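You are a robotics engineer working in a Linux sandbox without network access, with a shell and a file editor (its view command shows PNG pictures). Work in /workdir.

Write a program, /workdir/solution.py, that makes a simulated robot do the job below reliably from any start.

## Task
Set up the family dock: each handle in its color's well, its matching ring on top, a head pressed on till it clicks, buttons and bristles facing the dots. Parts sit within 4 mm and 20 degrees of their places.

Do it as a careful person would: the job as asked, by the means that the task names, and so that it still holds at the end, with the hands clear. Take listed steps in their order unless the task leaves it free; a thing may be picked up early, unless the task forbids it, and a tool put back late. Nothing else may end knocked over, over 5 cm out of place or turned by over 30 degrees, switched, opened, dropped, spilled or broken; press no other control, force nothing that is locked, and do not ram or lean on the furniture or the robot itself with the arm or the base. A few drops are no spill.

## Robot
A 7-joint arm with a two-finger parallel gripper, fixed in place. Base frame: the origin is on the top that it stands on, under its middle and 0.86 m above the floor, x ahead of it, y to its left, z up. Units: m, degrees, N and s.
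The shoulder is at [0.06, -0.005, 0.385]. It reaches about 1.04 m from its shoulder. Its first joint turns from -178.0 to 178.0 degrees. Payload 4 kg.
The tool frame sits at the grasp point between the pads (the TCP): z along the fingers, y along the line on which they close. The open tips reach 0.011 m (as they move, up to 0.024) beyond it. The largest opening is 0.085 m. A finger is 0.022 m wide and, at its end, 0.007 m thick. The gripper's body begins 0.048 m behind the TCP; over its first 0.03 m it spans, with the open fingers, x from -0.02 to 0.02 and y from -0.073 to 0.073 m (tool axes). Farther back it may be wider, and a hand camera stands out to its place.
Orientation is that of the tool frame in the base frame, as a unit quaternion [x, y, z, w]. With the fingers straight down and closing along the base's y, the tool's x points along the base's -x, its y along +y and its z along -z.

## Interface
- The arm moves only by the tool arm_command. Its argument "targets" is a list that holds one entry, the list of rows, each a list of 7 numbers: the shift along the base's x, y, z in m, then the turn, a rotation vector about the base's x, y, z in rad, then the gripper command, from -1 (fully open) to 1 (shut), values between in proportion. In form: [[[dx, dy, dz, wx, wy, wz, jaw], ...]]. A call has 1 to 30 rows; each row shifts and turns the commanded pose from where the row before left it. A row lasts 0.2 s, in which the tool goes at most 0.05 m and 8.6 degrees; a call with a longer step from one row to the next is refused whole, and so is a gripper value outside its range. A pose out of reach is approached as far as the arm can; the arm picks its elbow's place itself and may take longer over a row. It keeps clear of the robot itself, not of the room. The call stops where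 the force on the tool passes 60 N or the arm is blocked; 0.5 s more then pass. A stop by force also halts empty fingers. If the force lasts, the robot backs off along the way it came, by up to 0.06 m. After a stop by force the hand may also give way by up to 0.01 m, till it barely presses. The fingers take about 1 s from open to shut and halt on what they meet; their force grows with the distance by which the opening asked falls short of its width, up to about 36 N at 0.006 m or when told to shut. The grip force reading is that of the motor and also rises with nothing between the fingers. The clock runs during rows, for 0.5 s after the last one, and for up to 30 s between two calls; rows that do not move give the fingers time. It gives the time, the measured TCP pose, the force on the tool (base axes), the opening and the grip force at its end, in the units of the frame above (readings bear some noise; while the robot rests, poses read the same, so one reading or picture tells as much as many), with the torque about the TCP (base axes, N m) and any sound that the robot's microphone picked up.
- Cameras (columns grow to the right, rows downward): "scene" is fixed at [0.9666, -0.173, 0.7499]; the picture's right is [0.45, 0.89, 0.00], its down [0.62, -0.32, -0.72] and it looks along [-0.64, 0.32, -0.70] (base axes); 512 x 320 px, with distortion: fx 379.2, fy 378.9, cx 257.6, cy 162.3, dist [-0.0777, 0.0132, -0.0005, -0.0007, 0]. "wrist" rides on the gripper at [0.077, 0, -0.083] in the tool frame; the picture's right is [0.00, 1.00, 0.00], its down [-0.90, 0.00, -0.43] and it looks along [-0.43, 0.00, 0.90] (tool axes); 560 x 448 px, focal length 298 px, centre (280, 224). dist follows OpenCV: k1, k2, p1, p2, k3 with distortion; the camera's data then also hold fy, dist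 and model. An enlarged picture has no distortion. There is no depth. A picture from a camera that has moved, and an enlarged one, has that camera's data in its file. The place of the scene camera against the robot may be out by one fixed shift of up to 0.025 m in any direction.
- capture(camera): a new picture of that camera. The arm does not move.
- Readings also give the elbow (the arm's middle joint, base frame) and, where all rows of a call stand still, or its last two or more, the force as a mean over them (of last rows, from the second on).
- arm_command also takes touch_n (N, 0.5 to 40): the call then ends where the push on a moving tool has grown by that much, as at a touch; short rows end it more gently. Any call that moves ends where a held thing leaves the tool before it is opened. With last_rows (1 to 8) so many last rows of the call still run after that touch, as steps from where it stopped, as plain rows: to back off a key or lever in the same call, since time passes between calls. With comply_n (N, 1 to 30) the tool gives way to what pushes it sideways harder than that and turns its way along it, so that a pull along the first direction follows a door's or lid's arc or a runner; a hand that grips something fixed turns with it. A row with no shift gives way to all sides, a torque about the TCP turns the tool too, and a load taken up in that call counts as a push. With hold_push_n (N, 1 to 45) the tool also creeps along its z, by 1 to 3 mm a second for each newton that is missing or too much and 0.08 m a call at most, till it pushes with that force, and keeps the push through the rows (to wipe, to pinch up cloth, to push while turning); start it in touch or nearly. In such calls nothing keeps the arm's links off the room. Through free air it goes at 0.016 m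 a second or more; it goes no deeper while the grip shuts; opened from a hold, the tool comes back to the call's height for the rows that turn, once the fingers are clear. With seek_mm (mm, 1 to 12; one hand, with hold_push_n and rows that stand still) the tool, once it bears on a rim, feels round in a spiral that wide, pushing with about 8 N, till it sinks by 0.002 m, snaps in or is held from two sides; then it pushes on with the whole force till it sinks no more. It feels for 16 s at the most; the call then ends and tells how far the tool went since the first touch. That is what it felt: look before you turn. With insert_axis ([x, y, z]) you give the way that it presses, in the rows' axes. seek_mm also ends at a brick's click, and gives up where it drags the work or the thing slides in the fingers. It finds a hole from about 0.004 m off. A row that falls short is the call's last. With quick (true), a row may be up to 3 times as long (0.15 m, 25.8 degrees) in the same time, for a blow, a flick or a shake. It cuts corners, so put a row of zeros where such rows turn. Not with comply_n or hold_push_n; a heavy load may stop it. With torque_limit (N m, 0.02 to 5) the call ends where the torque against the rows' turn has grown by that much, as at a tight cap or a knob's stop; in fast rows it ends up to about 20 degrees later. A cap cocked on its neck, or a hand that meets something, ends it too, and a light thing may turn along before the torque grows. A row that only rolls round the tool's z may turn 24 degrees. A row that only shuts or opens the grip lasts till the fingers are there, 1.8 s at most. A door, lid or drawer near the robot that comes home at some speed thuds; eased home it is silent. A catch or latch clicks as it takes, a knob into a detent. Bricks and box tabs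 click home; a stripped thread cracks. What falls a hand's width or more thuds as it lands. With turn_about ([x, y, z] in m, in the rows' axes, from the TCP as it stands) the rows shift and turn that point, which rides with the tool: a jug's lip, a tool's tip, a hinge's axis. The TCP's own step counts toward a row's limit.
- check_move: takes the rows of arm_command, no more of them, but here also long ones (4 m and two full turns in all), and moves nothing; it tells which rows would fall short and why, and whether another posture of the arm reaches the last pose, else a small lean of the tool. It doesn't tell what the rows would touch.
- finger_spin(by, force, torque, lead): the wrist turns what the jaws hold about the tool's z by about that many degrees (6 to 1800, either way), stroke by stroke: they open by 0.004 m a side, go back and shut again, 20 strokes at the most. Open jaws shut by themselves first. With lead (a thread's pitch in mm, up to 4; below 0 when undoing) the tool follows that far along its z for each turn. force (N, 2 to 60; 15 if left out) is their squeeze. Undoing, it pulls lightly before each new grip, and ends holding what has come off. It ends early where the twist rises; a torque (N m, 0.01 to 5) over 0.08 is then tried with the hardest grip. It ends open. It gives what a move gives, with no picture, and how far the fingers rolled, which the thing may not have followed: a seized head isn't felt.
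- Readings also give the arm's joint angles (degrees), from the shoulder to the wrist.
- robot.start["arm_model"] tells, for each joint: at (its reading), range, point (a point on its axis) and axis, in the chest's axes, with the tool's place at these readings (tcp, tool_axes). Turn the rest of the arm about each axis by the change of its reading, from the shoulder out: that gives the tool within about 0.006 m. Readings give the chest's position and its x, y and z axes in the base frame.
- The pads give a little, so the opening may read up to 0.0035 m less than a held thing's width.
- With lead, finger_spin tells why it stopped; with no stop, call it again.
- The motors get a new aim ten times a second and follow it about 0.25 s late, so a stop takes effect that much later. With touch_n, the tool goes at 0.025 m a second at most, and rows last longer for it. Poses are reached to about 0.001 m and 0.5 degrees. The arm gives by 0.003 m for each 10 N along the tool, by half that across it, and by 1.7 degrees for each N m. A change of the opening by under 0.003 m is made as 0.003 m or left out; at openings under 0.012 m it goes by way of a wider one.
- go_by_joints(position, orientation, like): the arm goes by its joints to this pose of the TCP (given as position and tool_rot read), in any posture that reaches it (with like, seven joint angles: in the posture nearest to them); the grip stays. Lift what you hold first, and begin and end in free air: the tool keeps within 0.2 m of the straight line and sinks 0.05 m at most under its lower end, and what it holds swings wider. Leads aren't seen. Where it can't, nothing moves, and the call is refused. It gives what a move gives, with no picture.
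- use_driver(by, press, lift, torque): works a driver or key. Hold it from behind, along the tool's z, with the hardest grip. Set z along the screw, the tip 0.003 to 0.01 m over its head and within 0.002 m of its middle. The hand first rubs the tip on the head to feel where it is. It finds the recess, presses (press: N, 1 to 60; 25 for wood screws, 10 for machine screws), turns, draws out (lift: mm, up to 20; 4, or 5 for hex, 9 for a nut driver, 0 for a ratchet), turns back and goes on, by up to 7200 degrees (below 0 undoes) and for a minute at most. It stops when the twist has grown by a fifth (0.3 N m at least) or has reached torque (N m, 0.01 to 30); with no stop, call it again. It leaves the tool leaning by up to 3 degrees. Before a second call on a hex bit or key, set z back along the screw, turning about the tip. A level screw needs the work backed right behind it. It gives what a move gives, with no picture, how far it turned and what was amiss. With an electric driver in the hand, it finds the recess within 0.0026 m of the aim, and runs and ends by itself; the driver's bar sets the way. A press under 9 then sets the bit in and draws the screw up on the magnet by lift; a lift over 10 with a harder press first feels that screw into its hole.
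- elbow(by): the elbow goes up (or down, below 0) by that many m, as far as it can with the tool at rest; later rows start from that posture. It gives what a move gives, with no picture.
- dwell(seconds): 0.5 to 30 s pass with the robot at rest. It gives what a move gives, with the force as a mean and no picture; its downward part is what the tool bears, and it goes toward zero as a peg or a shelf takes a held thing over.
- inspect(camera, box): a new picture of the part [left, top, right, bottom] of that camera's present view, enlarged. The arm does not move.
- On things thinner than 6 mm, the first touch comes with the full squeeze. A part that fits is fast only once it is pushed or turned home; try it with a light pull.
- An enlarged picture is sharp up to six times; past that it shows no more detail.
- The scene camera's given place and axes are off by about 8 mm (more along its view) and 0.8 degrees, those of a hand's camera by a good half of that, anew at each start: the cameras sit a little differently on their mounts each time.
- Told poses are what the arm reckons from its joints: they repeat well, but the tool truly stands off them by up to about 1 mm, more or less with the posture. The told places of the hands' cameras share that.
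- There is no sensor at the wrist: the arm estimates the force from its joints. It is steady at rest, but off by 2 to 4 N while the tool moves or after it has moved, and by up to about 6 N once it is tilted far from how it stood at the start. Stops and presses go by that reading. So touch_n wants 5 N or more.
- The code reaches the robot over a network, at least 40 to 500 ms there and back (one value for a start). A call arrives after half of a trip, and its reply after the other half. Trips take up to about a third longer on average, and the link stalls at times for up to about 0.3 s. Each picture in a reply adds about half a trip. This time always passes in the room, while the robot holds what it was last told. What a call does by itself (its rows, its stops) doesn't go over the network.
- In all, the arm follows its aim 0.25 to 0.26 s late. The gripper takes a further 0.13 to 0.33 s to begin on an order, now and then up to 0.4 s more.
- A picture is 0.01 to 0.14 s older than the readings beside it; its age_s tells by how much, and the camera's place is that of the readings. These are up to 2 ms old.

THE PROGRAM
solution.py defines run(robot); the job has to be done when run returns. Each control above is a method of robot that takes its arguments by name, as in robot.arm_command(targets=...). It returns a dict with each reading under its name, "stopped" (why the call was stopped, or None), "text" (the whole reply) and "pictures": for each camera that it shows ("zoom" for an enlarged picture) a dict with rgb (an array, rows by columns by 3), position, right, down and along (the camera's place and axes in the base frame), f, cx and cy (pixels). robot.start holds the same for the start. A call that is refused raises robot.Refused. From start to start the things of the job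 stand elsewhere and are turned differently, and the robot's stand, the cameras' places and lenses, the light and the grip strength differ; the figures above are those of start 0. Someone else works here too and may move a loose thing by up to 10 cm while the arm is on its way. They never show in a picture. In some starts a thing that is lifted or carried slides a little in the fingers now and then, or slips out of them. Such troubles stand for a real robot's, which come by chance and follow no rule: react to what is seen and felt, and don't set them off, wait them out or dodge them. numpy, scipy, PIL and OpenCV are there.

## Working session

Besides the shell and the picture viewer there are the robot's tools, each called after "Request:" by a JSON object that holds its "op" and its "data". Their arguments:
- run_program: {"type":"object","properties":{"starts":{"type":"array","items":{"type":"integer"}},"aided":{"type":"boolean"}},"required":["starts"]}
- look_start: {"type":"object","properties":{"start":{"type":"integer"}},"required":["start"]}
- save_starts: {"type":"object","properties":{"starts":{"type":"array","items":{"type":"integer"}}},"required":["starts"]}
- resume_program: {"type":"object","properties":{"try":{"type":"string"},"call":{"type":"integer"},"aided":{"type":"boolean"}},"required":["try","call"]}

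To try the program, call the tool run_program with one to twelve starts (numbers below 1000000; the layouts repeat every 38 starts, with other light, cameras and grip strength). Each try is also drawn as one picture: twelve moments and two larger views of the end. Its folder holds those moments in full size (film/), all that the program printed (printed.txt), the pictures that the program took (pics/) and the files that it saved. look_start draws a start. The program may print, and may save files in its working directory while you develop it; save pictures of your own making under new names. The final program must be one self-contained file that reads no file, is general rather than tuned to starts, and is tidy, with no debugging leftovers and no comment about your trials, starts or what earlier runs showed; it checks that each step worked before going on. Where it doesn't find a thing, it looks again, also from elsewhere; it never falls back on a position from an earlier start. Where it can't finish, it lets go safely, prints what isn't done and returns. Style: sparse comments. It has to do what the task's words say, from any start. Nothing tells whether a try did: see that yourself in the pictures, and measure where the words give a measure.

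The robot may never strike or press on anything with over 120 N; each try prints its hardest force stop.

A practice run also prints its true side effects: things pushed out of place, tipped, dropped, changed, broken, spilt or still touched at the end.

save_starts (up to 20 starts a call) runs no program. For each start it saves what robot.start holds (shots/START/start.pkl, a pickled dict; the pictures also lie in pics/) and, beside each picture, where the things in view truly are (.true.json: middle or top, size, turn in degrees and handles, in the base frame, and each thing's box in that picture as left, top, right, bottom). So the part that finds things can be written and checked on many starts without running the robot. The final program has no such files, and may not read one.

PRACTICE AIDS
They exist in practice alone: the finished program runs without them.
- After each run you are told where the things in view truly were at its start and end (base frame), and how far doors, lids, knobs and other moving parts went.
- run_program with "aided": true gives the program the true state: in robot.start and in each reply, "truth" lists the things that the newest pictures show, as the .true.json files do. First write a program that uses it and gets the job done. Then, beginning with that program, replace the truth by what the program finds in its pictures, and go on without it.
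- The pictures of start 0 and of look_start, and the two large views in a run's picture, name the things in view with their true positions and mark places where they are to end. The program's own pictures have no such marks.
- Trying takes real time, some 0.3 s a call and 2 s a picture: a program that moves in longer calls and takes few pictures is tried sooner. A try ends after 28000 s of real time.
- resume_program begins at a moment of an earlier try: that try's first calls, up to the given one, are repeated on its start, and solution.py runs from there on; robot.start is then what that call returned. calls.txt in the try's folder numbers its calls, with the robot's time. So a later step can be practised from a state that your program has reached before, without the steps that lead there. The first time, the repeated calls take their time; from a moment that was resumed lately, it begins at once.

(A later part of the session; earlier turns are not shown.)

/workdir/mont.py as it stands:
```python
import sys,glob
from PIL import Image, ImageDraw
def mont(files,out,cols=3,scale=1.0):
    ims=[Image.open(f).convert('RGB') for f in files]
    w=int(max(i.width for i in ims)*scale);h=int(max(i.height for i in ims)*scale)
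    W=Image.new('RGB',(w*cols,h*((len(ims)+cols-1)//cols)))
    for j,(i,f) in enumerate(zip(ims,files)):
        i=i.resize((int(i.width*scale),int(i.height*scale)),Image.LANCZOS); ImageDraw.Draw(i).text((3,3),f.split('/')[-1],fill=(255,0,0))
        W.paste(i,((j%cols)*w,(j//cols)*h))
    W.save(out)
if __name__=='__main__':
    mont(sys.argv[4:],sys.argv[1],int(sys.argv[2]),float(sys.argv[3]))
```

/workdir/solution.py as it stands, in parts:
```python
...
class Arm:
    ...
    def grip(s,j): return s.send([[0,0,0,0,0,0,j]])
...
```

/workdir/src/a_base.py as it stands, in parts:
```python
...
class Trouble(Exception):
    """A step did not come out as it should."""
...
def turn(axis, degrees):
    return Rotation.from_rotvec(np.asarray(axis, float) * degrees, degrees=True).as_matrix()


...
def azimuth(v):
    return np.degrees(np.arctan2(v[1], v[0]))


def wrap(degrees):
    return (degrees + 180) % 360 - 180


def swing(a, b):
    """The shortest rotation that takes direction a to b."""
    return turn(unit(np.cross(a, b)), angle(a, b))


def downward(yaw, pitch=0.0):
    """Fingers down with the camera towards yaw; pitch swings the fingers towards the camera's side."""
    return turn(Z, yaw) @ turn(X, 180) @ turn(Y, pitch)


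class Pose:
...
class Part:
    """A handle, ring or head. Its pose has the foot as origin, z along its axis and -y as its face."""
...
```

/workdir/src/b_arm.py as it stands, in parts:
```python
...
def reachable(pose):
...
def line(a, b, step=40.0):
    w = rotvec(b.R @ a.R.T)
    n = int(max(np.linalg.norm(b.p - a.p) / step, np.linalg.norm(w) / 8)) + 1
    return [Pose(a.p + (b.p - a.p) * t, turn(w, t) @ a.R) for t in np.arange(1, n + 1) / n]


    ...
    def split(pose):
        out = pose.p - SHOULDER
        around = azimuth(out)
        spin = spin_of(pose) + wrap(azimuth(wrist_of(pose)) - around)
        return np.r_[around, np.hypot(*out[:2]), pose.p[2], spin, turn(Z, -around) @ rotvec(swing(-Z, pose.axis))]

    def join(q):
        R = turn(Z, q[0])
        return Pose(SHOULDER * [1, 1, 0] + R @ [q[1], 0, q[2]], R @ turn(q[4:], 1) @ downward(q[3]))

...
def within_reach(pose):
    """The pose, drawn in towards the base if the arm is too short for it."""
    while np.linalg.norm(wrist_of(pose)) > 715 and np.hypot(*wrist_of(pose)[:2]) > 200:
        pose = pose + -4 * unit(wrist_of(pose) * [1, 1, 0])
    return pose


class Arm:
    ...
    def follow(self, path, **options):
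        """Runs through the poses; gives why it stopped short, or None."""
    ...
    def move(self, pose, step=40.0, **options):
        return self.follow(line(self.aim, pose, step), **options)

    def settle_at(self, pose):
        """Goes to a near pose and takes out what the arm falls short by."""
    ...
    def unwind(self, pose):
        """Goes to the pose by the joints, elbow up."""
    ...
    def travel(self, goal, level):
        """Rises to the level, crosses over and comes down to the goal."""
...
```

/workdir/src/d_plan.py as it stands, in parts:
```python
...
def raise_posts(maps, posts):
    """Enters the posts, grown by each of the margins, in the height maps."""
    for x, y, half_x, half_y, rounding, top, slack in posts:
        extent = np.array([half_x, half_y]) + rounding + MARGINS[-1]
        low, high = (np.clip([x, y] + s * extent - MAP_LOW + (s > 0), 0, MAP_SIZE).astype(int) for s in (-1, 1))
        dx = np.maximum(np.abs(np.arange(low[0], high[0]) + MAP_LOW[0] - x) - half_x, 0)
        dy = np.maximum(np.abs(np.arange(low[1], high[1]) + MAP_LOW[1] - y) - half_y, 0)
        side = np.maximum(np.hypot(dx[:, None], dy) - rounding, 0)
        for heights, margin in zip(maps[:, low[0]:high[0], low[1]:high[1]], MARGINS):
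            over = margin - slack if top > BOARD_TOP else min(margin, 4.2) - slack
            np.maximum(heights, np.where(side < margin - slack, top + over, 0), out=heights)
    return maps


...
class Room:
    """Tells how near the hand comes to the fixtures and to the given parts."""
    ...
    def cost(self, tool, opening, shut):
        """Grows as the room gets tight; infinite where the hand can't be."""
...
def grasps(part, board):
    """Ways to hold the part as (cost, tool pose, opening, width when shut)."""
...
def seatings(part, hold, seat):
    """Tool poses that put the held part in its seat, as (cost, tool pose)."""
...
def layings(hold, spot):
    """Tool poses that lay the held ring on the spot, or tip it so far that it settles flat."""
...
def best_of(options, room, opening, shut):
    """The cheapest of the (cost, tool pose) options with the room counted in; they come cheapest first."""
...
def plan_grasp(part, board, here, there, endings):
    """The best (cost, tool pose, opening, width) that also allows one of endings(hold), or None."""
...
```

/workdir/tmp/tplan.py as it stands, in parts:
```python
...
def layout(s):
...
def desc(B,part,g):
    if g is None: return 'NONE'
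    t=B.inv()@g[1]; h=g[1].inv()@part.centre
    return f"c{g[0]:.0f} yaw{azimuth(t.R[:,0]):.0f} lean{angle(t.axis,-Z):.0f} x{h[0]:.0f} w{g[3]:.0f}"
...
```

```bash
cd /workdir; python3 - <<'E'
s=open('src/d_plan.py').read()
s=s.replace("""            over = margin - slack if top > BOARD_TOP else min(margin, 4.2) - slack
            np.maximum(heights, np.where(side < margin - slack, top + over, 0), out=heights)""","""            gap = margin - slack
            over = np.sqrt(np.maximum(gap ** 2 - side ** 2, 0)) if top > BOARD_TOP else min(gap, 1.2)
            np.maximum(heights, np.where(side < gap, top + over, 0), out=heights)""")
open('src/d_plan.py','w').write(s)
E
cat > tmp/t2.py <<'E'
import sys; sys.argv=['']; exec(open('/workdir/tmp/tplan.py').read().split("if __name__")[0])
B,parts=layout(12)
seat=lambda p,i: B@Pose([*WELLS[i][:2],SEATS[p.kind]])
for i in range(4): parts[i].pose=seat(parts[i],i)
p=parts[7]
here=Room(B,parts[:4])
for i,q in zip((3,2,1),parts[4:7]): q.pose=seat(q,i)
there=Room(B,parts[1:7]); there2=Room(B,parts[1:4])
for c,tool,o,sh in sorted(grasps(p,B),key=lambda g:(round(azimuth((B.inv()@g[1]).R[:,0])),(g[1].inv()@p.centre)[0])):
    h=tool.inv()@p.pose
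    if abs(azimuth((B.inv()@tool).R[:,0]))>70: continue
    print(desc(B,p,(c,tool,o,sh)),reachable(tool),reachable(tool+30*Z),here.cost(tool,o,sh),best_of(seatings(p,h,seat(p,0)),there,o,sh)[0],best_of(seatings(p,h,seat(p,0)),there2,o,sh)[0])
E
python3 tmp/t2.py
```

```text
c9 yaw-68 lean30 x-14 w15 False False inf inf inf
c7 yaw-68 lean22 x-10 w15 False False inf inf 6.75200313988014
c5 yaw-68 lean15 x-7 w15 False False inf inf 4.616569962116347
c2 yaw-68 lean8 x-4 w15 False False inf inf 2.343230403950434
c0 yaw-68 lean0 x0 w15 False False inf 16.041617111661026 0.0854403026290762
c2 yaw-68 lean8 x4 w15 False False inf 10.299782126456154 2.343230403950434
c5 yaw-68 lean15 x7 w15 False False inf 4.616569962116347 4.616569962116347
c7 yaw-68 lean22 x10 w15 False False inf 9.75200313988014 9.75200313988014
c9 yaw-68 lean30 x14 w15 False False inf inf inf
c10 yaw-45 lean30 x-14 w15 False False inf inf inf
c7 yaw-45 lean22 x-10 w15 False False inf inf 6.682134812726805
c5 yaw-45 lean15 x-7 w15 False False inf inf 4.543782217480149
c3 yaw-45 lean8 x-4 w15 False False inf 10.26851966175215 2.2685196617521495
c1 yaw-45 lean0 x0 w15 False False inf 0.010084884381448833 0.010084884381448833
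c3 yaw-45 lean8 x4 w15 False False inf 2.2685196617521495 2.2685196617521495
c5 yaw-45 lean15 x7 w15 False False inf 4.543782217480149 4.543782217480149
c7 yaw-45 lean22 x10 w15 False False inf 6.682134812726805 6.682134812726805
c10 yaw-45 lean30 x14 w15 False False inf inf inf
c12 yaw45 lean30 x-14 w15 False False inf inf inf
c10 yaw45 lean22 x-10 w15 False False inf inf 7.600000000085087
c8 yaw45 lean15 x-7 w15 False False inf inf 5.500000000128299
c6 yaw45 lean8 x-4 w15 False False inf 27.113404338019507 3.2500000002611364
c3 yaw45 lean0 x0 w15 False False inf 4.000034378041625 1.000034378041625
c6 yaw45 lean8 x4 w15 False False inf 3.2500000002611364 3.2500000002611364
c8 yaw45 lean15 x7 w15 True True 0.0 5.500000000128299 5.500000000128299
c10 yaw45 lean22 x10 w15 True True 0.0 7.600000000085087 7.600000000085087
c12 yaw45 lean30 x14 w15 True True 16.0 inf inf
c13 yaw68 lean30 x-14 w15 False False inf inf inf
c10 yaw68 lean22 x-10 w15 False False inf inf 10.95125180043178
c8 yaw68 lean15 x-7 w15 False False inf inf 5.865928703280629
c6 yaw68 lean8 x-4 w15 False False inf inf 3.6255962650006066
c4 yaw68 lean0 x0 w15 False False inf inf 1.3788716481435843
c6 yaw68 lean8 x4 w15 False False inf 27.495743051396374 3.6255962650006066
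c8 yaw68 lean15 x7 w15 False False inf 16.739417812424673 5.865928703280629
c10 yaw68 lean22 x10 w15 True True 0.0 15.829815089417284 7.9512518004317805
c13 yaw68 lean30 x14 w15 True True 16.0 inf inf
```

```bash
cd /workdir/src; cat > spy.py <<'E'
import pickle, time
np.set_printoptions(suppress=True, precision=1, linewidth=200)
LOG = []
TAG = ['']
class Spy:
    def __init__(s, robot):
        s.r = robot; s.start = robot.start; s.Refused = robot.Refused; s.n = 0; s.truth = {}; s.last = robot.start; s.fresh=[]
        s.note('start', {}, robot.start)
    def note(s, name, kw, rep):
        d = {k: v for k, v in rep.items() if k not in ('pictures', 'text')}
        d['pics'] = {c: {k: v for k, v in p.items() if k != 'rgb'} for c, p in rep.get('pictures', {}).items()}
        LOG.append((s.n, name, TAG[0], kw, d))
        if 'position' in rep: s.last = rep
        if rep.get('pictures') and 'truth' in rep: s.fresh = rep['truth']
        if rep.get('stopped') or rep.get('heard'): say('   #', s.n, name, rep.get('stopped'), rep.get('heard', ''), rep.get('wrist_force'))
    def __getattr__(s, name):
        def call(**kw):
            s.n += 1
            rep = getattr(s.r, name)(**kw)
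            s.note(name, kw, rep)
            return rep
        return call
TEXT = []
def say(*a):
    TEXT.append(' '.join(str(x) for x in a))
def dump():
    pickle.dump(LOG, open('log.pkl', 'wb')); open('log.txt', 'w').write('\n'.join(TEXT) + '\n')
E
cat > stub.py <<'E'
def zoom(robot, arm, pts, tag, margin=12):
    TAG[0] = tag
    cam = arm.pose @ Pose([77.8, 0, -82.5], np.c_[[0, 1, 0], [-0.9027, 0, -0.4302], [-0.4302, 0, 0.9027]])
    d = cam.inv() @ np.array(pts); uv = d[:, :2] / d[:, 2:] * 298.5 + [280, 224]
    m = margin * 298.5 / d[:, 2].min() + 18
    lo, hi = uv.min(0) - m, uv.max(0) + m
    k = np.clip(((hi - lo) / [560, 448]).max(), 1 / 6, 1); half = k * np.array([280, 224])
    c = np.clip((lo + hi) / 2, half, [560, 448] - half)
    return robot.inspect(camera='wrist', box=[int(round(v)) for v in (*(c - half), *(c + half))])

def ends(part, pose=None):
    return (pose or part.pose) @ np.array([[0, 0, 0], [0, 0, part.length]])

def true_pose(job, part, near=None):
    name = {'handle': part.colour + ' brush', 'ring': part.colour + ' marker', 'head': 'brush head'}[part.kind]
    ts = [t for t in job.robot.fresh if name in t['name']]
    if not ts: return None
    near = part.centre if near is None else near
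    t = min(ts, key=lambda t: np.linalg.norm(np.array(t['centre']) * 1e3 - near))
    c = np.array(t['centre']) * 1e3; b = job.board.inv() @ c; a = Z
    R = turn(Z, t['yaw'])
    if part.kind == 'ring':
        if t['tilt'] == 90: a = turn(Z, t['yaw']) @ X
        elif 20 < t['tilt'] < 160:
            o = np.sign(b[1]) * Y if abs(b[1]) > 100 else np.sign(b[0]) * X
            a = job.board.R @ (o * np.sin(np.radians(t['tilt'])) + Z * abs(np.cos(np.radians(t['tilt']))))
        R = swing(Z, a) @ job.board.R
    part.t = t
    return Pose(c - part.length / 2 * a - (R @ [0, -2, 0] if part.kind == 'head' else 0) * 0, R)

class Job:
    def __init__(s, robot):
        s.robot = robot; s.arm = Arm(robot); s.parts = []
    def level(s, hang=25):
        return max([160] + [ends(p)[:, 2].max() for p in s.parts]) + hang + 22
    def seat(s, kind, i): return s.board @ Pose([*WELLS[i][:2], SEATS[kind]])
    def room(s, *without): return Room(s.board, [p for p in s.parts if p not in without])
    def viewpoint(s, cam_xy, h, yaw, pitch):
        R = s.board.R @ downward(yaw, pitch)
        return Pose(s.board @ np.array([*cam_xy, h]) - R @ [77.8, 0, -82.5], R)
    def rep(s, tag, part):
        p = true_pose(s, part, s.arm.pose.p)
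        if p is None: say(tag, part, 'unseen'); return
        t = part.t; c = np.array(t['centre']) * 1e3
        say(tag, s.robot.n, part, 'hand', s.arm.pose.inv() @ c, 'brd', s.board.inv() @ c, 'tilt', t['tilt'], 'yaw', round(wrap(t['yaw'] - azimuth(s.board.R[:, 0]))), 'w', round(s.arm.width, 1), 'q', s.arm.joints[[2, 4, 5, 6]].round())
    def pick(s, part, there, endings):
        arm = s.arm
        for attempt in range(3):
            plan = plan_grasp(part, s.board, s.room(part), there, endings)
            if not plan: raise Trouble(f'no plan {part}')
            _, tool, opening, shut = plan
            arm.opening = opening
            arm.travel(within_reach(tool + 75 * Z), s.level())
            zoom(s.robot, arm, ends(part), f'hover {part}')
            p = true_pose(s, part)
            if p is None or np.linalg.norm(p.p - part.pose.p) > 30 :
                TAG[0] = 'again'; s.robot.capture(camera='wrist'); p = true_pose(s, part)
            if p is None: raise Trouble(f'lost {part}')
            d = np.linalg.norm(p.p - part.pose.p)
            if d > 3:
                print('MOVED', part, s.board.inv() @ part.centre, s.board.inv() @ p.p); say('MOVED', part, s.board.inv() @ part.centre, s.board.inv() @ p.p, part.t); part.pose = p; continue
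            tool = tool + (p.p - part.pose.p); part.pose = part.pose + (p.p - part.pose.p)
            break
        s.rep('hover', part)
        arm.settle_at(tool + (50 if part.kind != 'ring' else 20) * Z)
        stop = arm.move(arm.aim + (tool.p[2] - arm.aim.p[2]) * Z, step=10, touch_n=10)
        arm.grip(0)
        hold = arm.pose.inv() @ part.pose
        say('grasp', part, 'miss', arm.pose.p - tool.p, 'w', arm.width, 'F', arm.force, 'cost', plan[0])
        if abs(arm.width - shut) > 3.5:
            arm.grip(opening); arm.move(arm.aim + 60 * Z); raise Trouble(f'width {part}')
        stop = arm.move(arm.aim + 32 * Z, step=16)
        if stop: raise Trouble(f'lift {part} {stop}')
        return hold, opening, shut
    def put(s, part, i):
        arm = s.arm
        below = [p for p in s.parts if p.seated and p.well == i]
        there = s.room(part, *below); seat = s.seat(part.kind, i)
        hold, opening, shut = s.pick(part, there, lambda h: seatings(part, h, seat))
        _, tool = best_of(seatings(part, hold, seat), there, opening, shut)
        if tool is None: raise Trouble('no seating')
        entry = {'handle': 22, 'ring': 26, 'head': 18}[part.kind]
        s.parts.remove(part)
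        try:
            arm.travel(tool + (entry + 45) * Z, s.level(arm.pose.p[2] - ends(part, arm.pose @ hold)[:, 2].min() + 4))
        finally:
            s.parts.append(part)
        zoom(s.robot, arm, ends(part, arm.pose @ hold), f'held {part}')
        s.rep('held', part)
        p = true_pose(s, part, arm.pose.p)
        dxy = (p.p - (arm.pose @ hold).p) * [1, 1, 0] if p is not None else 0 * Z
        if np.linalg.norm(dxy) > 2.2 and part.kind != 'head': tool = tool + -dxy; say('SLID', dxy)
        zoom(s.robot, arm, [seat.p + 22 * Z, seat.p + (0 if part.kind == 'handle' else -20) * Z], f'target {part}', 22)
        arm.settle_at(tool + (entry + 4) * Z)
        if part.kind == 'head':
            arm.move(arm.aim + -8 * Z); f0 = arm.force.copy(); tr = []
            for k in range(25):
                miss = (tool.p - arm.pose.p) * [1, 1, 0]
                arm.move(arm.aim + (-3 * Z + (miss if np.linalg.norm(miss) > 0.7 else 0)))
                tr.append(f'{arm.pose.p[2] - tool.p[2]:.1f}:{arm.force[2] - f0[2]:.0f}')
                if 'snap' in arm.heard or arm.force[2] > 48 or arm.pose.p[2] < tool.p[2] - 8: break
            say('press', *tr, arm.heard, 'F', arm.force, 'off', arm.pose.p - tool.p)
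            if 'snap' not in arm.heard: print('NOSNAP', i)
            arm.move(Pose([*tool.p[:2], arm.pose.p[2] + 1], tool.R))
        else:
            arm.move(arm.aim + -(entry + 12) * Z, step=5, touch_n=8)
            say('seat', part, arm.pose.p - tool.p, arm.force)
            if arm.pose.p[2] - tool.p[2] > 3: print('HIGH', part, round(arm.pose.p[2] - tool.p[2]))
        arm.grip(opening)
        arm.follow(line(arm.aim, arm.aim + 80 * Z) + [arm.aim + 80 * Z])
        part.pose = seat; part.seated = True; part.well = i
        zoom(s.robot, arm, [seat.p + part.length * Z, seat.p + (22 if part.kind == 'handle' else -20) * Z], f'placed {part}', 16)
        s.rep('placed', part)
    def stage(s, part):
        arm = s.arm
        spots = [s.board @ np.array([x, -155, 0.]) for x in (0, 60, -60, 120, -120)]
        spot = next(q for q in spots if all(np.linalg.norm((p.centre - q)[:2]) > 50 for p in s.parts))
        there = s.room(part)
        hold, opening, shut = s.pick(part, there, lambda h: layings(h, spot))
        _, tool = best_of(layings(hold, spot), there, opening, shut)
        arm.travel(tool + 20 * Z, s.level(35))
        zoom(s.robot, arm, ends(part, arm.pose @ hold), f'held2 {part}')
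        arm.move(tool, step=5, touch_n=8); arm.grip(opening)
        arm.move(arm.aim + -35 * arm.aim.axis, step=15)
        part.pose = Pose(spot, s.board.R)
        zoom(s.robot, arm, ends(part), f'laid {part}', 40)
        s.rep('laid', part); part.pose = true_pose(s, part) or part.pose
    def attempt(s, f, part, *a):
        try: f(part, *a)
        except Trouble as e:
            print('TROUBLE', part, str(e)[:70]); say('TROUBLE', part, e, 'at', s.board.inv() @ s.arm.pose.p, 'w', s.arm.width)
            TAG[0] = 'trouble'; s.robot.capture(camera='wrist'); s.rep('after', part)
            s.robot.capture(camera='scene'); s.rep('after', part)
            if s.arm.opening == 0 and s.arm.width > 5: raise
            s.arm.opening = 40; s.arm.move(within_reach(s.arm.aim + 30 * Z))
            p = true_pose(s, part)
            if p is not None and (part.kind == 'ring' or part.t['tilt'] < 5) and p.p[2] < 40: part.pose = p; return 'again'
            return 'lost'
    def run(s):
        arm = s.arm
        t = [t for t in s.robot.start['truth'] if 'handle' in t['name']][0]
        HP = dict(zip(HUES, [(-170, -45), (-170, 50), (-235, 50), (-235, -45)]))
        R = turn(Z, t['yaw']); s.board = Pose(np.array([*t['centre'][:2], 0]) * 1e3 - R @ [*HP[t['name'].split()[0]], 0], R)
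        arm.opening = 60
        mid = s.board @ WELLS.mean(0)
        first = True; rings = {}
        def collect():
            for c in HUES:
                p = Part('ring', c, Pose(mid)); q = true_pose(s, p)
                if q is not None: p.pose = q; rings[c] = p
        for x in (-170, 0, 190):
            goal = s.viewpoint((x, -50), 420, -90, 10)
            if first: arm.move(within_reach(arm.aim + max(0, 300 - arm.aim.p[2]) * Z)); arm.unwind(goal); first = False
            arm.travel(goal, 220); TAG[0] = 'survey'; s.robot.capture(camera='wrist'); collect()
        for yaw, pitch, dist in ((-90, 0, 280), (-25, 15, 330), (50, 0, 280), (130, 10, 330), (-90, -10, 340)):
            R = s.board.R @ downward(yaw, pitch)
            goal = Pose(mid - R @ ([77.8, 0, -82.5] + dist * np.array([-0.4302, 0, 0.9027])), R)
            arm.travel(goal, 200); zoom(s.robot, arm, s.board @ np.r_[WELLS, DOTS], 'cal', 20); collect()
        s.parts = [Part('handle', c, s.board @ Pose([*HP[c], 12])) for c in HUES]
        s.parts += [Part('head', 'white', s.board @ Pose([*xy, 12])) for xy in [(170, -67.5), (235, -67.5), (170, 76.5), (235, 76.5)]]
        s.parts += list(rings.values())
        if len(rings) < 4: print('rings', len(rings))
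        handles = s.parts[:4]; heads = s.parts[4:8]
        spot = s.board @ np.array([0, -155, 0.])
        for p in rings.values():
            docked = Room(s.board, [q for q in s.parts if q is not p and q.kind != 'handle'] + [Part('handle', '', s.seat('handle', i)) for i in range(4)])
            late = plan_grasp(p, s.board, docked, docked, lambda h: layings(h, spot))
            if late and late[0] < 15: continue
            now = plan_grasp(p, s.board, s.room(p), docked, lambda h: layings(h, spot))
            if now and (not late or now[0] < late[0] - 8): s.attempt(s.stage, p)
        for i in (0, 1, 2, 3):
            for _ in range(3):
                if s.attempt(s.put, handles[i], i) != 'again': break
        for i, c in enumerate(HUES):
            p = rings.get(c)
            for _ in range(4):
                if not p or not handles[i].seated: break
                if p.tilt > 15: s.attempt(s.stage, p); continue
                if s.attempt(s.put, p, i) != 'again': break
        for i in (3, 2, 1, 0):
            if not handles[i].seated: continue
            seat = s.seat('head', i); below = [p for p in s.parts if p.seated and p.well == i]
            cost = lambda p: (plan_grasp(p, s.board, s.room(p), s.room(p, *below), lambda h: seatings(p, h, seat)) or [1e9])[0]
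            p = min(heads, key=cost); heads.remove(p)
            for _ in range(3):
                if s.attempt(s.put, p, i) != 'again': break
        arm.travel(s.viewpoint((0, -150), 400, -90, 0), s.level()); zoom(s.robot, arm, [mid + 180 * Z, *(s.board @ WELLS)], 'end', 30)

def run(robot):
    spy = Spy(robot)
    try: Job(spy).run()
    finally: dump()
E
cd ..; cat src/{a_base,b_arm,d_plan,spy,stub}.py > solution.py; python3 -c "import solution"
```

```text
(no output)
```

Request:
{"op": "run_program", "data": {"starts": [2,12], "aided": true}}

```text
start 2: the program ran to its end; ended at 374 s after 314 calls; force stops 0; side effects: none; picture: runs/012_start2/film.png
truly, at the start (base frame, m): pink brush handle middle [0.26, 0.2, 0.084], turned 0.0 degrees; pink marker ring middle [0.68, 0.252, 0.016], turned 70.0 degrees; blue brush handle middle [0.26, 0.295, 0.084], turned 0.0 degrees; blue marker ring middle [0.268, 0.357, 0.004], turned -30.0 degrees; green brush handle middle [0.195, 0.295, 0.084], turned 0.0 degrees; green marker ring middle [0.484, 0.356, 0.004], turned -110.0 degrees; purple brush handle middle [0.195, 0.2, 0.084], turned 0.0 degrees; purple marker ring middle [0.164, 0.359, 0.004], turned 124.0 degrees; new brush head middle [0.6, 0.177, 0.05], turned 0.0 degrees; new brush head middle [0.665, 0.177, 0.05], turned 0.0 degrees; new brush head middle [0.6, 0.321, 0.05], turned 0.0 degrees; new brush head middle [0.665, 0.321, 0.05], turned 0.0 degrees; shaker start key middle [0.385, 0.41, 0.035], slid to -0.0 (shut 0.0, open 0.003); shaker cradle middle [0.402, 0.455, 0.049], turned to -0.0 degrees (shut 0.0, open 8.0); family dock middle [0.43, 0.278, 0.028], turned 0.0 degrees; charger switch middle [0.21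, 0.465, 0.027], turned to -0.0 degrees (shut 0.0, open 50.0)
truly, at the end (base frame, m): pink brush handle middle [0.347, 0.284, 0.094], turned 0.0 degrees; pink marker ring middle [0.346, 0.284, 0.144], turned -68.0 degrees; blue brush handle middle [0.401, 0.283, 0.094], turned 0.0 degrees; blue marker ring middle [0.402, 0.284, 0.144], turned 16.0 degrees; green brush handle middle [0.459, 0.284, 0.094], turned -1.0 degrees; green marker ring middle [0.458, 0.284, 0.144], turned -147.0 degrees; purple brush handle middle [0.514, 0.283, 0.094], turned 0.0 degrees; purple marker ring middle [0.513, 0.284, 0.144], turned 119.0 degrees; new brush head middle [0.595, 0.208, 0.019], turned -86.0 degrees; new brush head middle [0.399, 0.359, 0.014], turned -90.0 degrees; new brush head middle [0.265, 0.383, 0.007], turned 86.0 degrees; new brush head middle [0.348, 0.388, 0.009], turned 22.0 degrees; family dock middle [0.43, 0.277, 0.028], turned 0.0 degrees; toothbrush parts board middle [0.429, 0.243, 0.015], turned 0.0 degrees; shaker start key middle [0.385, 0.41, 0.035], slid to -0.0 (shut 0.0, open 0.003); shaker cradle middle [0.402, 0.455, 0.049], turned to -0.0 degrees (shut 0.0, open 8.0)
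truly, parts that move: shaker start key slides from 0 (shut) to 3 (open) mm: -0 at the start, -0 to -0 on the way, -0 at the end; shaker cradle turns from 0 (shut) to 8 (open) degrees: -0 at the start, -0 to -0 on the way, -0 at the end; charger switch turns from 0 (shut) to 50 (open) degrees: -0 at the start, -0 to -0 on the way, -0 at the end; brush washer key slides from 0 (shut) to 3 (open) mm: -0 at the start, -0 to -0 on the way, -0 at the end; nail lamp timer key slides from 0 (shut) to 3 (open) mm: -0 at the start, -0 to -0 on the way, -0 at the end
HIGH blue handle 4
HIGH green ring 8
NOSNAP 3
NOSNAP 2
NOSNAP 1
NOSNAP 0

start 12: the program crashed; ended at 24 s after 12 calls; force stops 0; side effects: none; picture: runs/012_start12/film.png
truly, at the start (base frame, m): pink brush handle middle [0.148, 0.361, 0.084], turned 45.0 degrees; pink marker ring middle [0.245, 0.384, 0.016], turned 61.0 degrees; blue brush handle middle [0.081, 0.428, 0.084], turned 45.0 degrees; blue marker ring middle [0.408, 0.525, 0.004], turned -1.0 degrees; green brush handle middle [0.035, 0.382, 0.084], turned 45.0 degrees; green marker ring middle [0.366, 0.486, 0.01], turned 56.0 degrees; purple brush handle middle [0.103, 0.315, 0.084], turned 45.0 degrees; purple marker ring middle [0.466, 0.593, 0.012], turned -133.0 degrees; new brush head middle [0.405, 0.585, 0.05], turned 45.0 degrees; new brush head middle [0.451, 0.631, 0.05], turned 45.0 degrees; new brush head middle [0.303, 0.687, 0.05], turned 45.0 degrees; new brush head middle [0.349, 0.733, 0.05], turned 45.0 degrees; battery charger plug middle [-0.21, 0.676, 0.192], turned 45.0 degrees; brush washer plug middle [-0.167, 0.719, 0.192], turned 45.0 degrees; charger switch middle [-0.074, 0.512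, 0.027], turned to -0.0 degrees (shut 0.0, open 50.0); nail lamp timer key middle [-0.202, 0.361, 0.086], slid to -0.0 (shut 0.0, open 0.003)
truly, at the end (base frame, m): pink brush handle middle [0.148, 0.361, 0.084], turned 45.0 degrees; pink marker ring middle [0.245, 0.384, 0.016], turned 61.0 degrees; blue brush handle middle [0.081, 0.428, 0.084], turned 45.0 degrees; blue marker ring middle [0.408, 0.525, 0.004], turned -1.0 degrees; green brush handle middle [0.035, 0.382, 0.084], turned 45.0 degrees; green marker ring middle [0.366, 0.486, 0.01], turned 56.0 degrees; purple brush handle middle [0.103, 0.315, 0.084], turned 45.0 degrees; purple marker ring middle [0.466, 0.593, 0.012], turned -133.0 degrees; new brush head middle [0.405, 0.585, 0.05], turned 45.0 degrees; new brush head middle [0.451, 0.631, 0.05], turned 45.0 degrees; new brush head middle [0.303, 0.687, 0.05], turned 45.0 degrees; new brush head middle [0.349, 0.733, 0.05], turned 45.0 degrees; family dock middle [0.214, 0.536, 0.028], turned 45.0 degrees; brush washer key middle [0.219, 0.728, 0.038], slid to -0.0 (shut 0.0, open 0.003); toothbrush parts board middle [0.237, 0.513, 0.015], turned 45.0 degrees; brush washer middle [0.196, 0.78, 0.073], turned 45.0 degrees
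truly, parts that move: charger switch turns from 0 (shut) to 50 (open) degrees: -0 at the start, -0 to -0 on the way, -0 at the end; nail lamp timer key slides from 0 (shut) to 3 (open) mm: -0 at the start, -0 to -0 on the way, -0 at the end; shaker start key slides from 0 (shut) to 3 (open) mm: -0 at the start, -0 to -0 on the way, -0 at the end; shaker cradle turns from 0 (shut) to 8 (open) degrees: -0 at the start, -0 to -0 on the way, -0 at the end; brush washer key slides from 0 (shut) to 3 (open) mm: -0 at the start, -0 to -0 on the way, -0 at the end
Traceback (most recent call last):
  File "solution.py", line 659, in run
    try: Job(spy).run()
         ~~~~~~~~~~~~^^
  File "solution.py", line 622, in run
    arm.travel(goal, 220); TAG[0] = 'survey'; s.robot.capture(camera='wrist'); collect()
    ~~~~~~~~~~^^^^^^^^^^^
  File "solution.py", line 288, in travel
    raise Trouble(f'the arm did not arrive ({stop})')
<run_path>.Trouble: the arm did not arrive (out of reach, approached as far as the arm can)
```

```bash
cd /workdir; cat runs/012_start2/log.txt; cat > tmp/lg.py <<'E'
import pickle,sys,numpy as np
L=pickle.load(open(sys.argv[1]+'/log.pkl','rb'))
a,b=int(sys.argv[2]),int(sys.argv[3])
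for n,name,tag,kw,d in L:
    if a<=n<=b:
        if 'position' in d: print(n,name,len(kw.get('targets',[[]])[0]),{k:v for k,v in kw.items() if k not in('targets','position','orientation','like')},(np.array(d['position'])*1e3).round(1),'F',d['wrist_force'],'w',round(d['gripper_width']*1e3,1),'q',np.round(d['joint angles']).astype(int),d['stopped'],{k:d[k] for k in d if k not in L[0][4] and k not in ('mean force',"joints allow a turn about the tool's z of")})
        else: print(n,name,tag,{k:v for k,v in d.items() if k not in('pics','truth','stopped')})
E
python3 tmp/lg.py runs/012_start12 0 12
```

```text
hover 30 green ring hand [14.1 -0.3 95.6] brd [ 54. 111.   4.] tilt 0 yaw -110 w 32.3 q [  13.  -26.   38. -107.]
grasp green ring miss [ 0.2 -0.2 -0.6] w 20.9 F [ 1.1 -0.7  1. ] cost 12.950000000429984
laid 43 green ring hand [ 6.3 -0.8 57. ] brd [   0. -155.    4.] tilt 0 yaw -23 w 31.5 q [ -2.  -0.  27. -12.]
hover 46 pink handle hand [ -0.6  -0.4 115.7] brd [-170.  -45.   84.] tilt 0 yaw 0 w 39.5 q [  9.  -5.  29. -84.]
grasp pink handle miss [-0.2 -0.5 -0.6] w 23.900000000000002 F [0.2 1.1 1.9] cost 0.5959057000513935
held 55 pink handle hand [ 0.  -0.2 40.9] brd [-84.  39. 160.] tilt 0 yaw 0 w 23.9 q [  9.  -7.  40. -83.]
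   # 59 arm_command stopped in row 7: the force on the tool changed by as much as was asked; the commanded pose now lies on the row's line, as far along as the tool got  [0.6, -0.6, 1.9]
seat pink handle [ 0.7 -0.2 -0.2] [ 0.6 -0.6  1.9]
placed 62 pink handle hand [ -1.1  -0.5 121. ] brd [-84.  40.  94.] tilt 0 yaw 0 w 39.9 q [ 10.  -7.  42. -83.]
hover 65 blue handle hand [  0.6  -0.9 116.5] brd [-170.   50.   84.] tilt 0 yaw 0 w 39.9 q [  9.  -6.  36. -94.]
grasp blue handle miss [ 0.2 -0.2 -0. ] w 23.900000000000002 F [ 1.7 -0.1  1.4] cost 3.5959057000513934
held 73 blue handle hand [-0.8 -0.1 41.1] brd [-29.  40. 161.] tilt 0 yaw 0 w 23.9 q [ 12.  -9.  44. -76.]
   # 78 arm_command stopped in row 7: the force on the tool changed by as much as was asked; the commanded pose now lies on the row's line, as far along as the tool got  [0.5, -1.3, 2.2]
seat blue handle [-0.6 -0.3  4.1] [ 0.5 -1.3  2.2]
placed 81 blue handle hand [ -0.1   0.8 125.5] brd [-29.  39.  94.] tilt 0 yaw 0 w 39.9 q [ 13.  -9.  47. -77.]
hover 84 green handle hand [ -0.3   0.2 116.2] brd [-235.   50.   84.] tilt 0 yaw 0 w 39.9 q [  12.   -8.   33. -102.]
grasp green handle miss [ 0.2 -0.1  0.6] w 23.900000000000002 F [ 0.  -0.7  3.4] cost 3.5959057000513934
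held 91 green handle hand [-0.4  0.1 41.4] brd [ 28.  40. 161.] tilt 0 yaw 0 w 23.9 q [ 16. -12.  50. -71.]
   # 94 arm_command stopped in row 7: the force on the tool changed by as much as was asked; the commanded pose now lies on the row's line, as far along as the tool got  [0.1, -1.6, 1.2]
seat green handle [ 0.9  0.3 -0. ] [ 0.1 -1.6  1.2]
placed 97 green handle hand [ -1.   -0.7 121.9] brd [29. 40. 94.] tilt 0 yaw 0 w 39.9 q [ 17. -12.  52. -71.]
hover 100 purple handle hand [ 15.5   0.1 115.3] brd [-235.  -45.   84.] tilt 0 yaw 0 w 39.9 q [-10.   3.  36. -14.]
grasp purple handle miss [-0.6 -1.1 -0.1] w 23.900000000000002 F [0.4 0.1 1.1] cost 8.902114769820827
held 109 purple handle hand [ 6.7 -0.9 40.6] brd [ 83.  40. 161.] tilt 0 yaw 0 w 23.9 q [-4.  5. 66.  9.]
   # 113 arm_command stopped in row 7: the force on the tool changed by as much as was asked; the commanded pose now lies on the row's line, as far along as the tool got  [1.6, -0.6, 0.6]
seat purple handle [0.  0.1 0.1] [ 1.6 -0.6  0.6]
placed 116 purple handle hand [ 16.5  -1.4 120. ] brd [83. 40. 94.] tilt 0 yaw 0 w 39.9 q [-4.  5. 68.  9.]
hover 119 pink ring hand [-0.6 -0.4 95.9] brd [250.   7.  16.] tilt 0 yaw 70 w 31.9 q [-14.  14.  66.  62.]
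grasp pink ring miss [ 0.2 -0.1 -0.9] w 20.9 F [0.4 0.6 2.3] cost 0.010119262424063928
held 126 pink ring hand [-0.8  0.4 18.5] brd [-85.  40. 217.] tilt 0 yaw -67 w 20.9 q [ 17. -10.  46. -79.]
   # 130 arm_command stopped in row 8: the force on the tool changed by as much as was asked; the commanded pose now lies on the row's line, as far along as the tool got  [0.5, -0.6, 2.4]
seat pink ring [ 0.8 -0.  -1.7] [ 0.5 -0.6  2.4]
placed 133 pink ring hand [-0.  -0.5 99.4] brd [-84.  40. 144.] tilt 0 yaw -67 w 31.5 q [ 18. -10.  48. -80.]
hover 136 blue ring hand [ 2.6 -0.7 96.1] brd [-162.  112.    4.] tilt 0 yaw -30 w 31.5 q [  19.  -28.   28. -124.]
grasp blue ring miss [ 0.2  0.  -0.3] w 21.7 F [ 0.2 -0.8  2.2] cost 5.110119262424063
held 145 blue ring hand [ 2.6  0.8 21.7] brd [-29.  40. 215.] tilt 0 yaw 14 w 21.7 q [ 18. -12.  50. -75.]
   # 150 arm_command stopped in row 8: the force on the tool changed by as much as was asked; the commanded pose now lies on the row's line, as far along as the tool got  [0.3, -0.1, 1.7]
seat blue ring [ 0.4 -0.1  0.1] [ 0.3 -0.1  1.7]
placed 153 blue ring hand [  2.5  -0.  101.3] brd [-28.  40. 144.] tilt 0 yaw 16 w 32.3 q [ 18. -11.  52. -75.]
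hover 156 green ring hand [-0.4  0.9 96.1] brd [   0. -155.    4.] tilt 0 yaw -23 w 32.3 q [-11.  19.  21.  58.]
grasp green ring miss [ 0.2  0.  -0.5] w 20.9 F [0.9 0.5 2.1] cost 0.010119262424063928
held 165 green ring hand [-1.5 -0.6 20.9] brd [ 27.  41. 215.] tilt 0 yaw -158 w 20.9 q [ 18. -12.  54. -70.]
   # 170 arm_command stopped in row 7: the force on the tool changed by as much as was asked; the commanded pose now lies on the row's line, as far along as the tool got  [1.0, -1.1, -1.0]
seat green ring [0.1 0.6 8.3] [ 1.  -1.1 -1. ]
placed 173 green ring hand [  0.4  -0.1 109.6] brd [ 29.  40. 144.] tilt 0 yaw -147 w 31.5 q [ 18. -11.  56. -71.]
hover 176 purple ring hand [22.9 -1.3 95.9] brd [-266.  114.    4.] tilt 0 yaw 124 w 31.5 q [-10. -40.  12. -66.]
grasp purple ring miss [-3.5 -2.1  0.4] w 21.7 F [-4.4 -3.2  4.1] cost 30.14378221759604
held 185 purple ring hand [ 2.5  0.2 24.1] brd [ 79.  37. 215.] tilt 0 yaw 122 w 21.7 q [ 12. -23.  70. -56.]
SLID [-4.3 -2.1  0. ]
   # 189 arm_command stopped in row 8: the force on the tool changed by as much as was asked; the commanded pose now lies on the row's line, as far along as the tool got  [-0.3, -2.7, 1.9]
seat purple ring [0.5 0.3 0. ] [-0.3 -2.7  1.9]
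placed 192 purple ring hand [ 22.6  -0.8 102. ] brd [ 84.  40. 144.] tilt 0 yaw 121 w 32.3 q [ 12. -22.  71. -57.]
hover 195 white head hand [ 0.4 -0.5 67.2] brd [170. -68.  50.] tilt 0 yaw 0 w 29.3 q [ 15. -16.  49. -51.]
grasp white head miss [0.1 1.2 1.2] w 16.0 F [1.1 0.8 0.2] cost 0.5959057000513935
held 203 white head hand [ 0.2  0.6 -5.2] brd [ 83.  40. 249.] tilt 2 yaw 2 w 16.0 q [ 17. -13.  61. -66.]
press 17.9:3 17.8:9 17.9:13 17.9:18 17.9:22 17.9:25 17.8:31 17.5:33 17.5:38 12.4:35 12.4:40 12.6:44  F [-0.7 -1.8 51.3] off [ 1.1  1.  12.6]
   # 221 arm_command None thud [-0.3, -0.5, -1.4]
placed 223 white head hand [ 40.  -83.9 224.1] brd [170.  75.  50.] tilt 0 yaw 0 w 30.0 q [ 17. -12.  65. -67.]
hover 226 white head hand [ 1.3  0.4 68.3] brd [235. -69.  50.] tilt 0 yaw 0 w 30.0 q [ 17. -17.  60. -51.]
grasp white head miss [0.3 0.4 0.4] w 16.299999999999997 F [0.9 0.6 1.5] cost 0.5959057000513935
held 234 white head hand [-0.4  0.4 -6.3] brd [ 27.  40. 249.] tilt 2 yaw 2 w 16.3 q [ 17. -12.  56. -70.]
press 18.2:6 18.2:11 18.2:15 18.1:21 18.1:24 18.1:31 17.0:33 13.3:33 13.4:38 13.1:43  F [-0.4 -2.7 50.6] off [ 1.2  0.1 13.1]
   # 251 arm_command None thud [0.5, -0.3, 0.5]
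placed 253 white head hand [  79. -125.  223.] brd [170.  75.  50.] tilt 0 yaw 0 w 29.6 q [ 18. -11.  61. -70.]
hover 256 white head hand [ 2.4  1.4 68.1] brd [235.  74.  50.] tilt 0 yaw 0 w 29.6 q [ 16. -16.  70. -66.]
grasp white head miss [0.6 0.8 1.7] w 16.0 F [ 2.5  0.2 -0.2] cost 0.5959057000513935
held 264 white head hand [-0.4  0.3 -5.5] brd [-29.  40. 250.] tilt 2 yaw 2 w 16.0 q [ 18. -12.  51. -73.]
press 17.7:5 17.7:12 17.6:15 17.6:20 17.5:25 17.4:31 16.9:34 15.7:38 13.4:40  F [-0.1 -1.  48.2] off [ 0.3  0.8 13.4]
   # 280 arm_command None thud, thud [1.2, 1.4, -1.2]
placed 282 white head hand [-50.3 -49.5 263.9] brd [-31. 114.  14.] tilt 82 yaw -90 w 30.0 q [ 18. -11.  56. -74.]
hover 285 white head hand [ 1.7  0.8 68.7] brd [170.  74.  50.] tilt 0 yaw 0 w 30.0 q [ 22. -22.  60. -85.]
grasp white head miss [0.2 1.3 2.1] w 14.8 F [ 1.  -0.9  1. ] cost 19.193892424681923
held 294 white head hand [ 1.3  1.3 -6.1] brd [-85.  39. 251.] tilt 0 yaw 8 w 14.8 q [ 21. -12.  48. -92.]
press 17.1:6 17.2:11 17.2:17 17.2:23 17.3:29 10.3:23 10.2:27 9.7:32 7.9:34 -8.2:8  F [ 1.6  0.4 12.8] off [-2.8 -2.5 -8.2]
   # 309 arm_command None thud, thud [0.7, -1.2, -1.1]
placed 311 white head hand [-33.5 -83.3 242.2] brd [-31. 114.  14.] tilt 82 yaw -90 w 29.6 q [ 23. -12.  50. -92.]
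0 start 0 {} [-38.8 472.1 361.6] F [-0.1, 0.0, 0.0] w 85.3 q [99 26 -5 82  2 73 76] None {}
1 arm_command 1 {} [-38.9 472.1 361.6] F [0.0, 0.0, 0.0] w 60.3 q [99 26 -5 82  2 73 76] None {}
2 go_by_joints 0 {} [107.3 401.6 325.3] F [-0.5, -0.4, -0.7] w 60.3 q [  91   22    4   95    6   70 -135] None {}
3 check_move  {'every row is in reach': ''}
4 arm_command 6 {} [107.3 401.5 325.4] F [-0.3, -0.5, -0.8] w 60.3 q [  91   22    4   95    6   70 -135] None {}
5 capture survey {'taken': ''}
6 check_move survey {'every row is in reach': ''}
7 arm_command 10 {} [228.4 521.7 325. ] F [-0.7, -1.4, -1.2] w 60.3 q [  80   40    6   65    5   81 -121] None {}
8 capture survey {'taken': ''}
9 check_move survey {'would fall short': 'row 8, 9 (row 8: joint 4 at its end (1 is at the shoulder); short by 0.013 m and 0.0 degrees; no clear posture reaches the last pose from here; it does with the tool turned by [21.0, -21.0, 5.0] degrees about the base axes)'}
10 arm_command 2 {} [228.3 521.6 325. ] F [-0.7, -1.3, -1.0] w 60.3 q [  80   40    6   65    5   81 -121] None {}
11 go_by_joints 0 {} [337.1 588.5 345.2] F [-1.2, -1.6, -0.9] w 60.3 q [  72   59   13   23   -2  102 -110] None {}
12 arm_command 3 {} [342.2 605.2 340.1] F [0.8, -1.6, -0.2] w 60.3 q [  69   68   14    2   -3  113 -110] None {'out of reach, approached as far as the arm can': 'row 1 (row 1: joint 4 at its end (1 is at the shoulder); short by 0.019 m and 0.0 degrees)'}
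```

View /workdir/runs/012_start2/film.png

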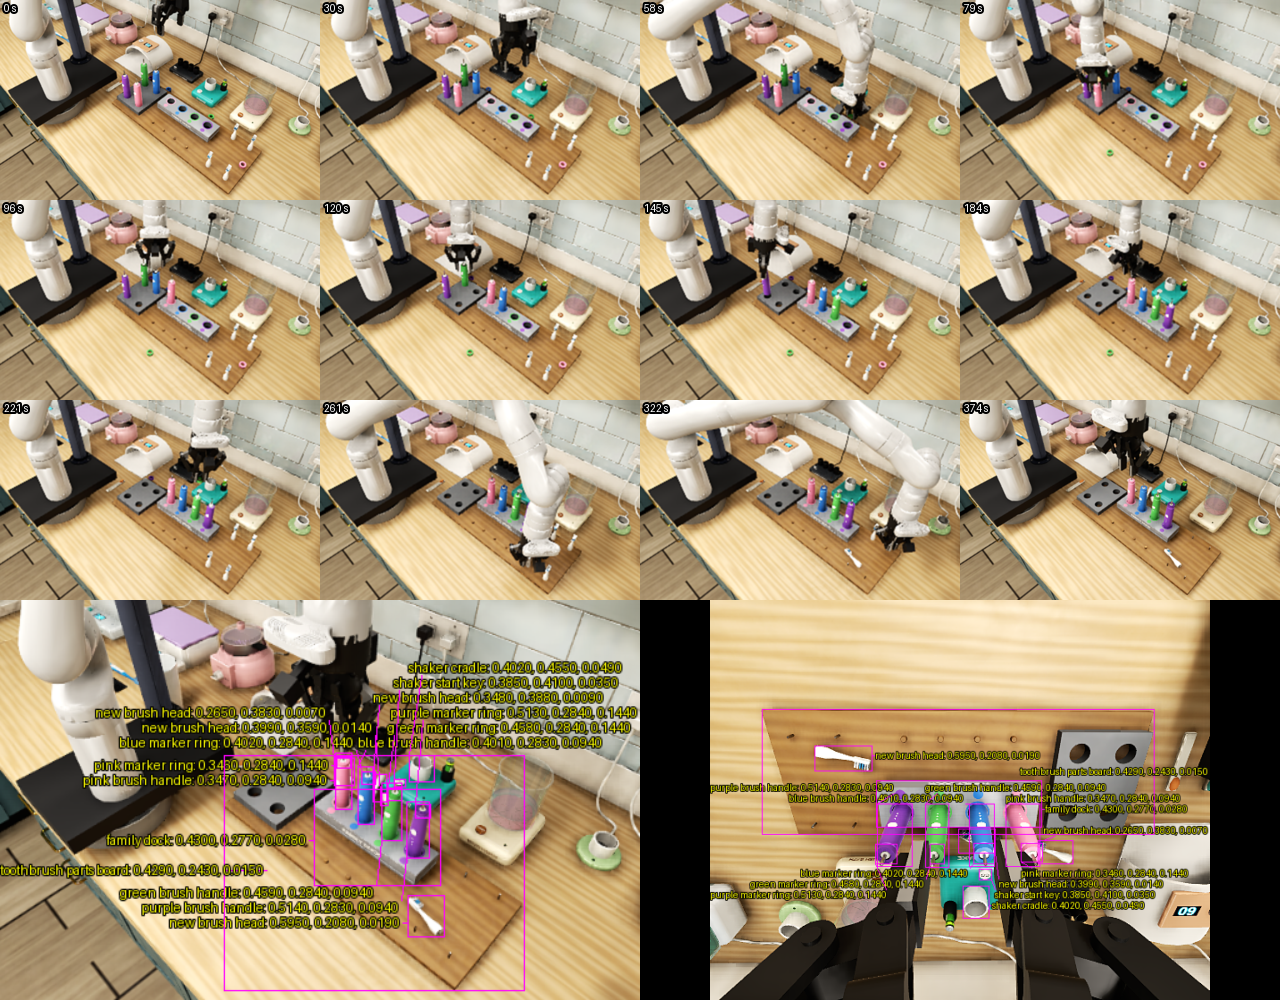

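```bash
cd /workdir; python3 mont.py tmp/m1.png 3 0.8 runs/012_start2/pics/{195,203,204,285,294,295,055,126,127}_zoom.png
```

```text
Traceback (most recent call last):
  File "/workdir/mont.py", line 12, in <module>
    mont(sys.argv[4:],sys.argv[1],int(sys.argv[2]),float(sys.argv[3]))
    ~~~~^^^^^^^^^^^^^^^^^^^^^^^^^^^^^^^^^^^^^^^^^^^^^^^^^^^^^^^^^^^^^^
  File "/workdir/mont.py", line 4, in mont
    ims=[Image.open(f).convert('RGB') for f in files]
         ~~~~~~~~~~^^^
FileNotFoundError: [Errno 2] No such file or directory: 'runs/012_start2/pics/195_zoom.png'
```

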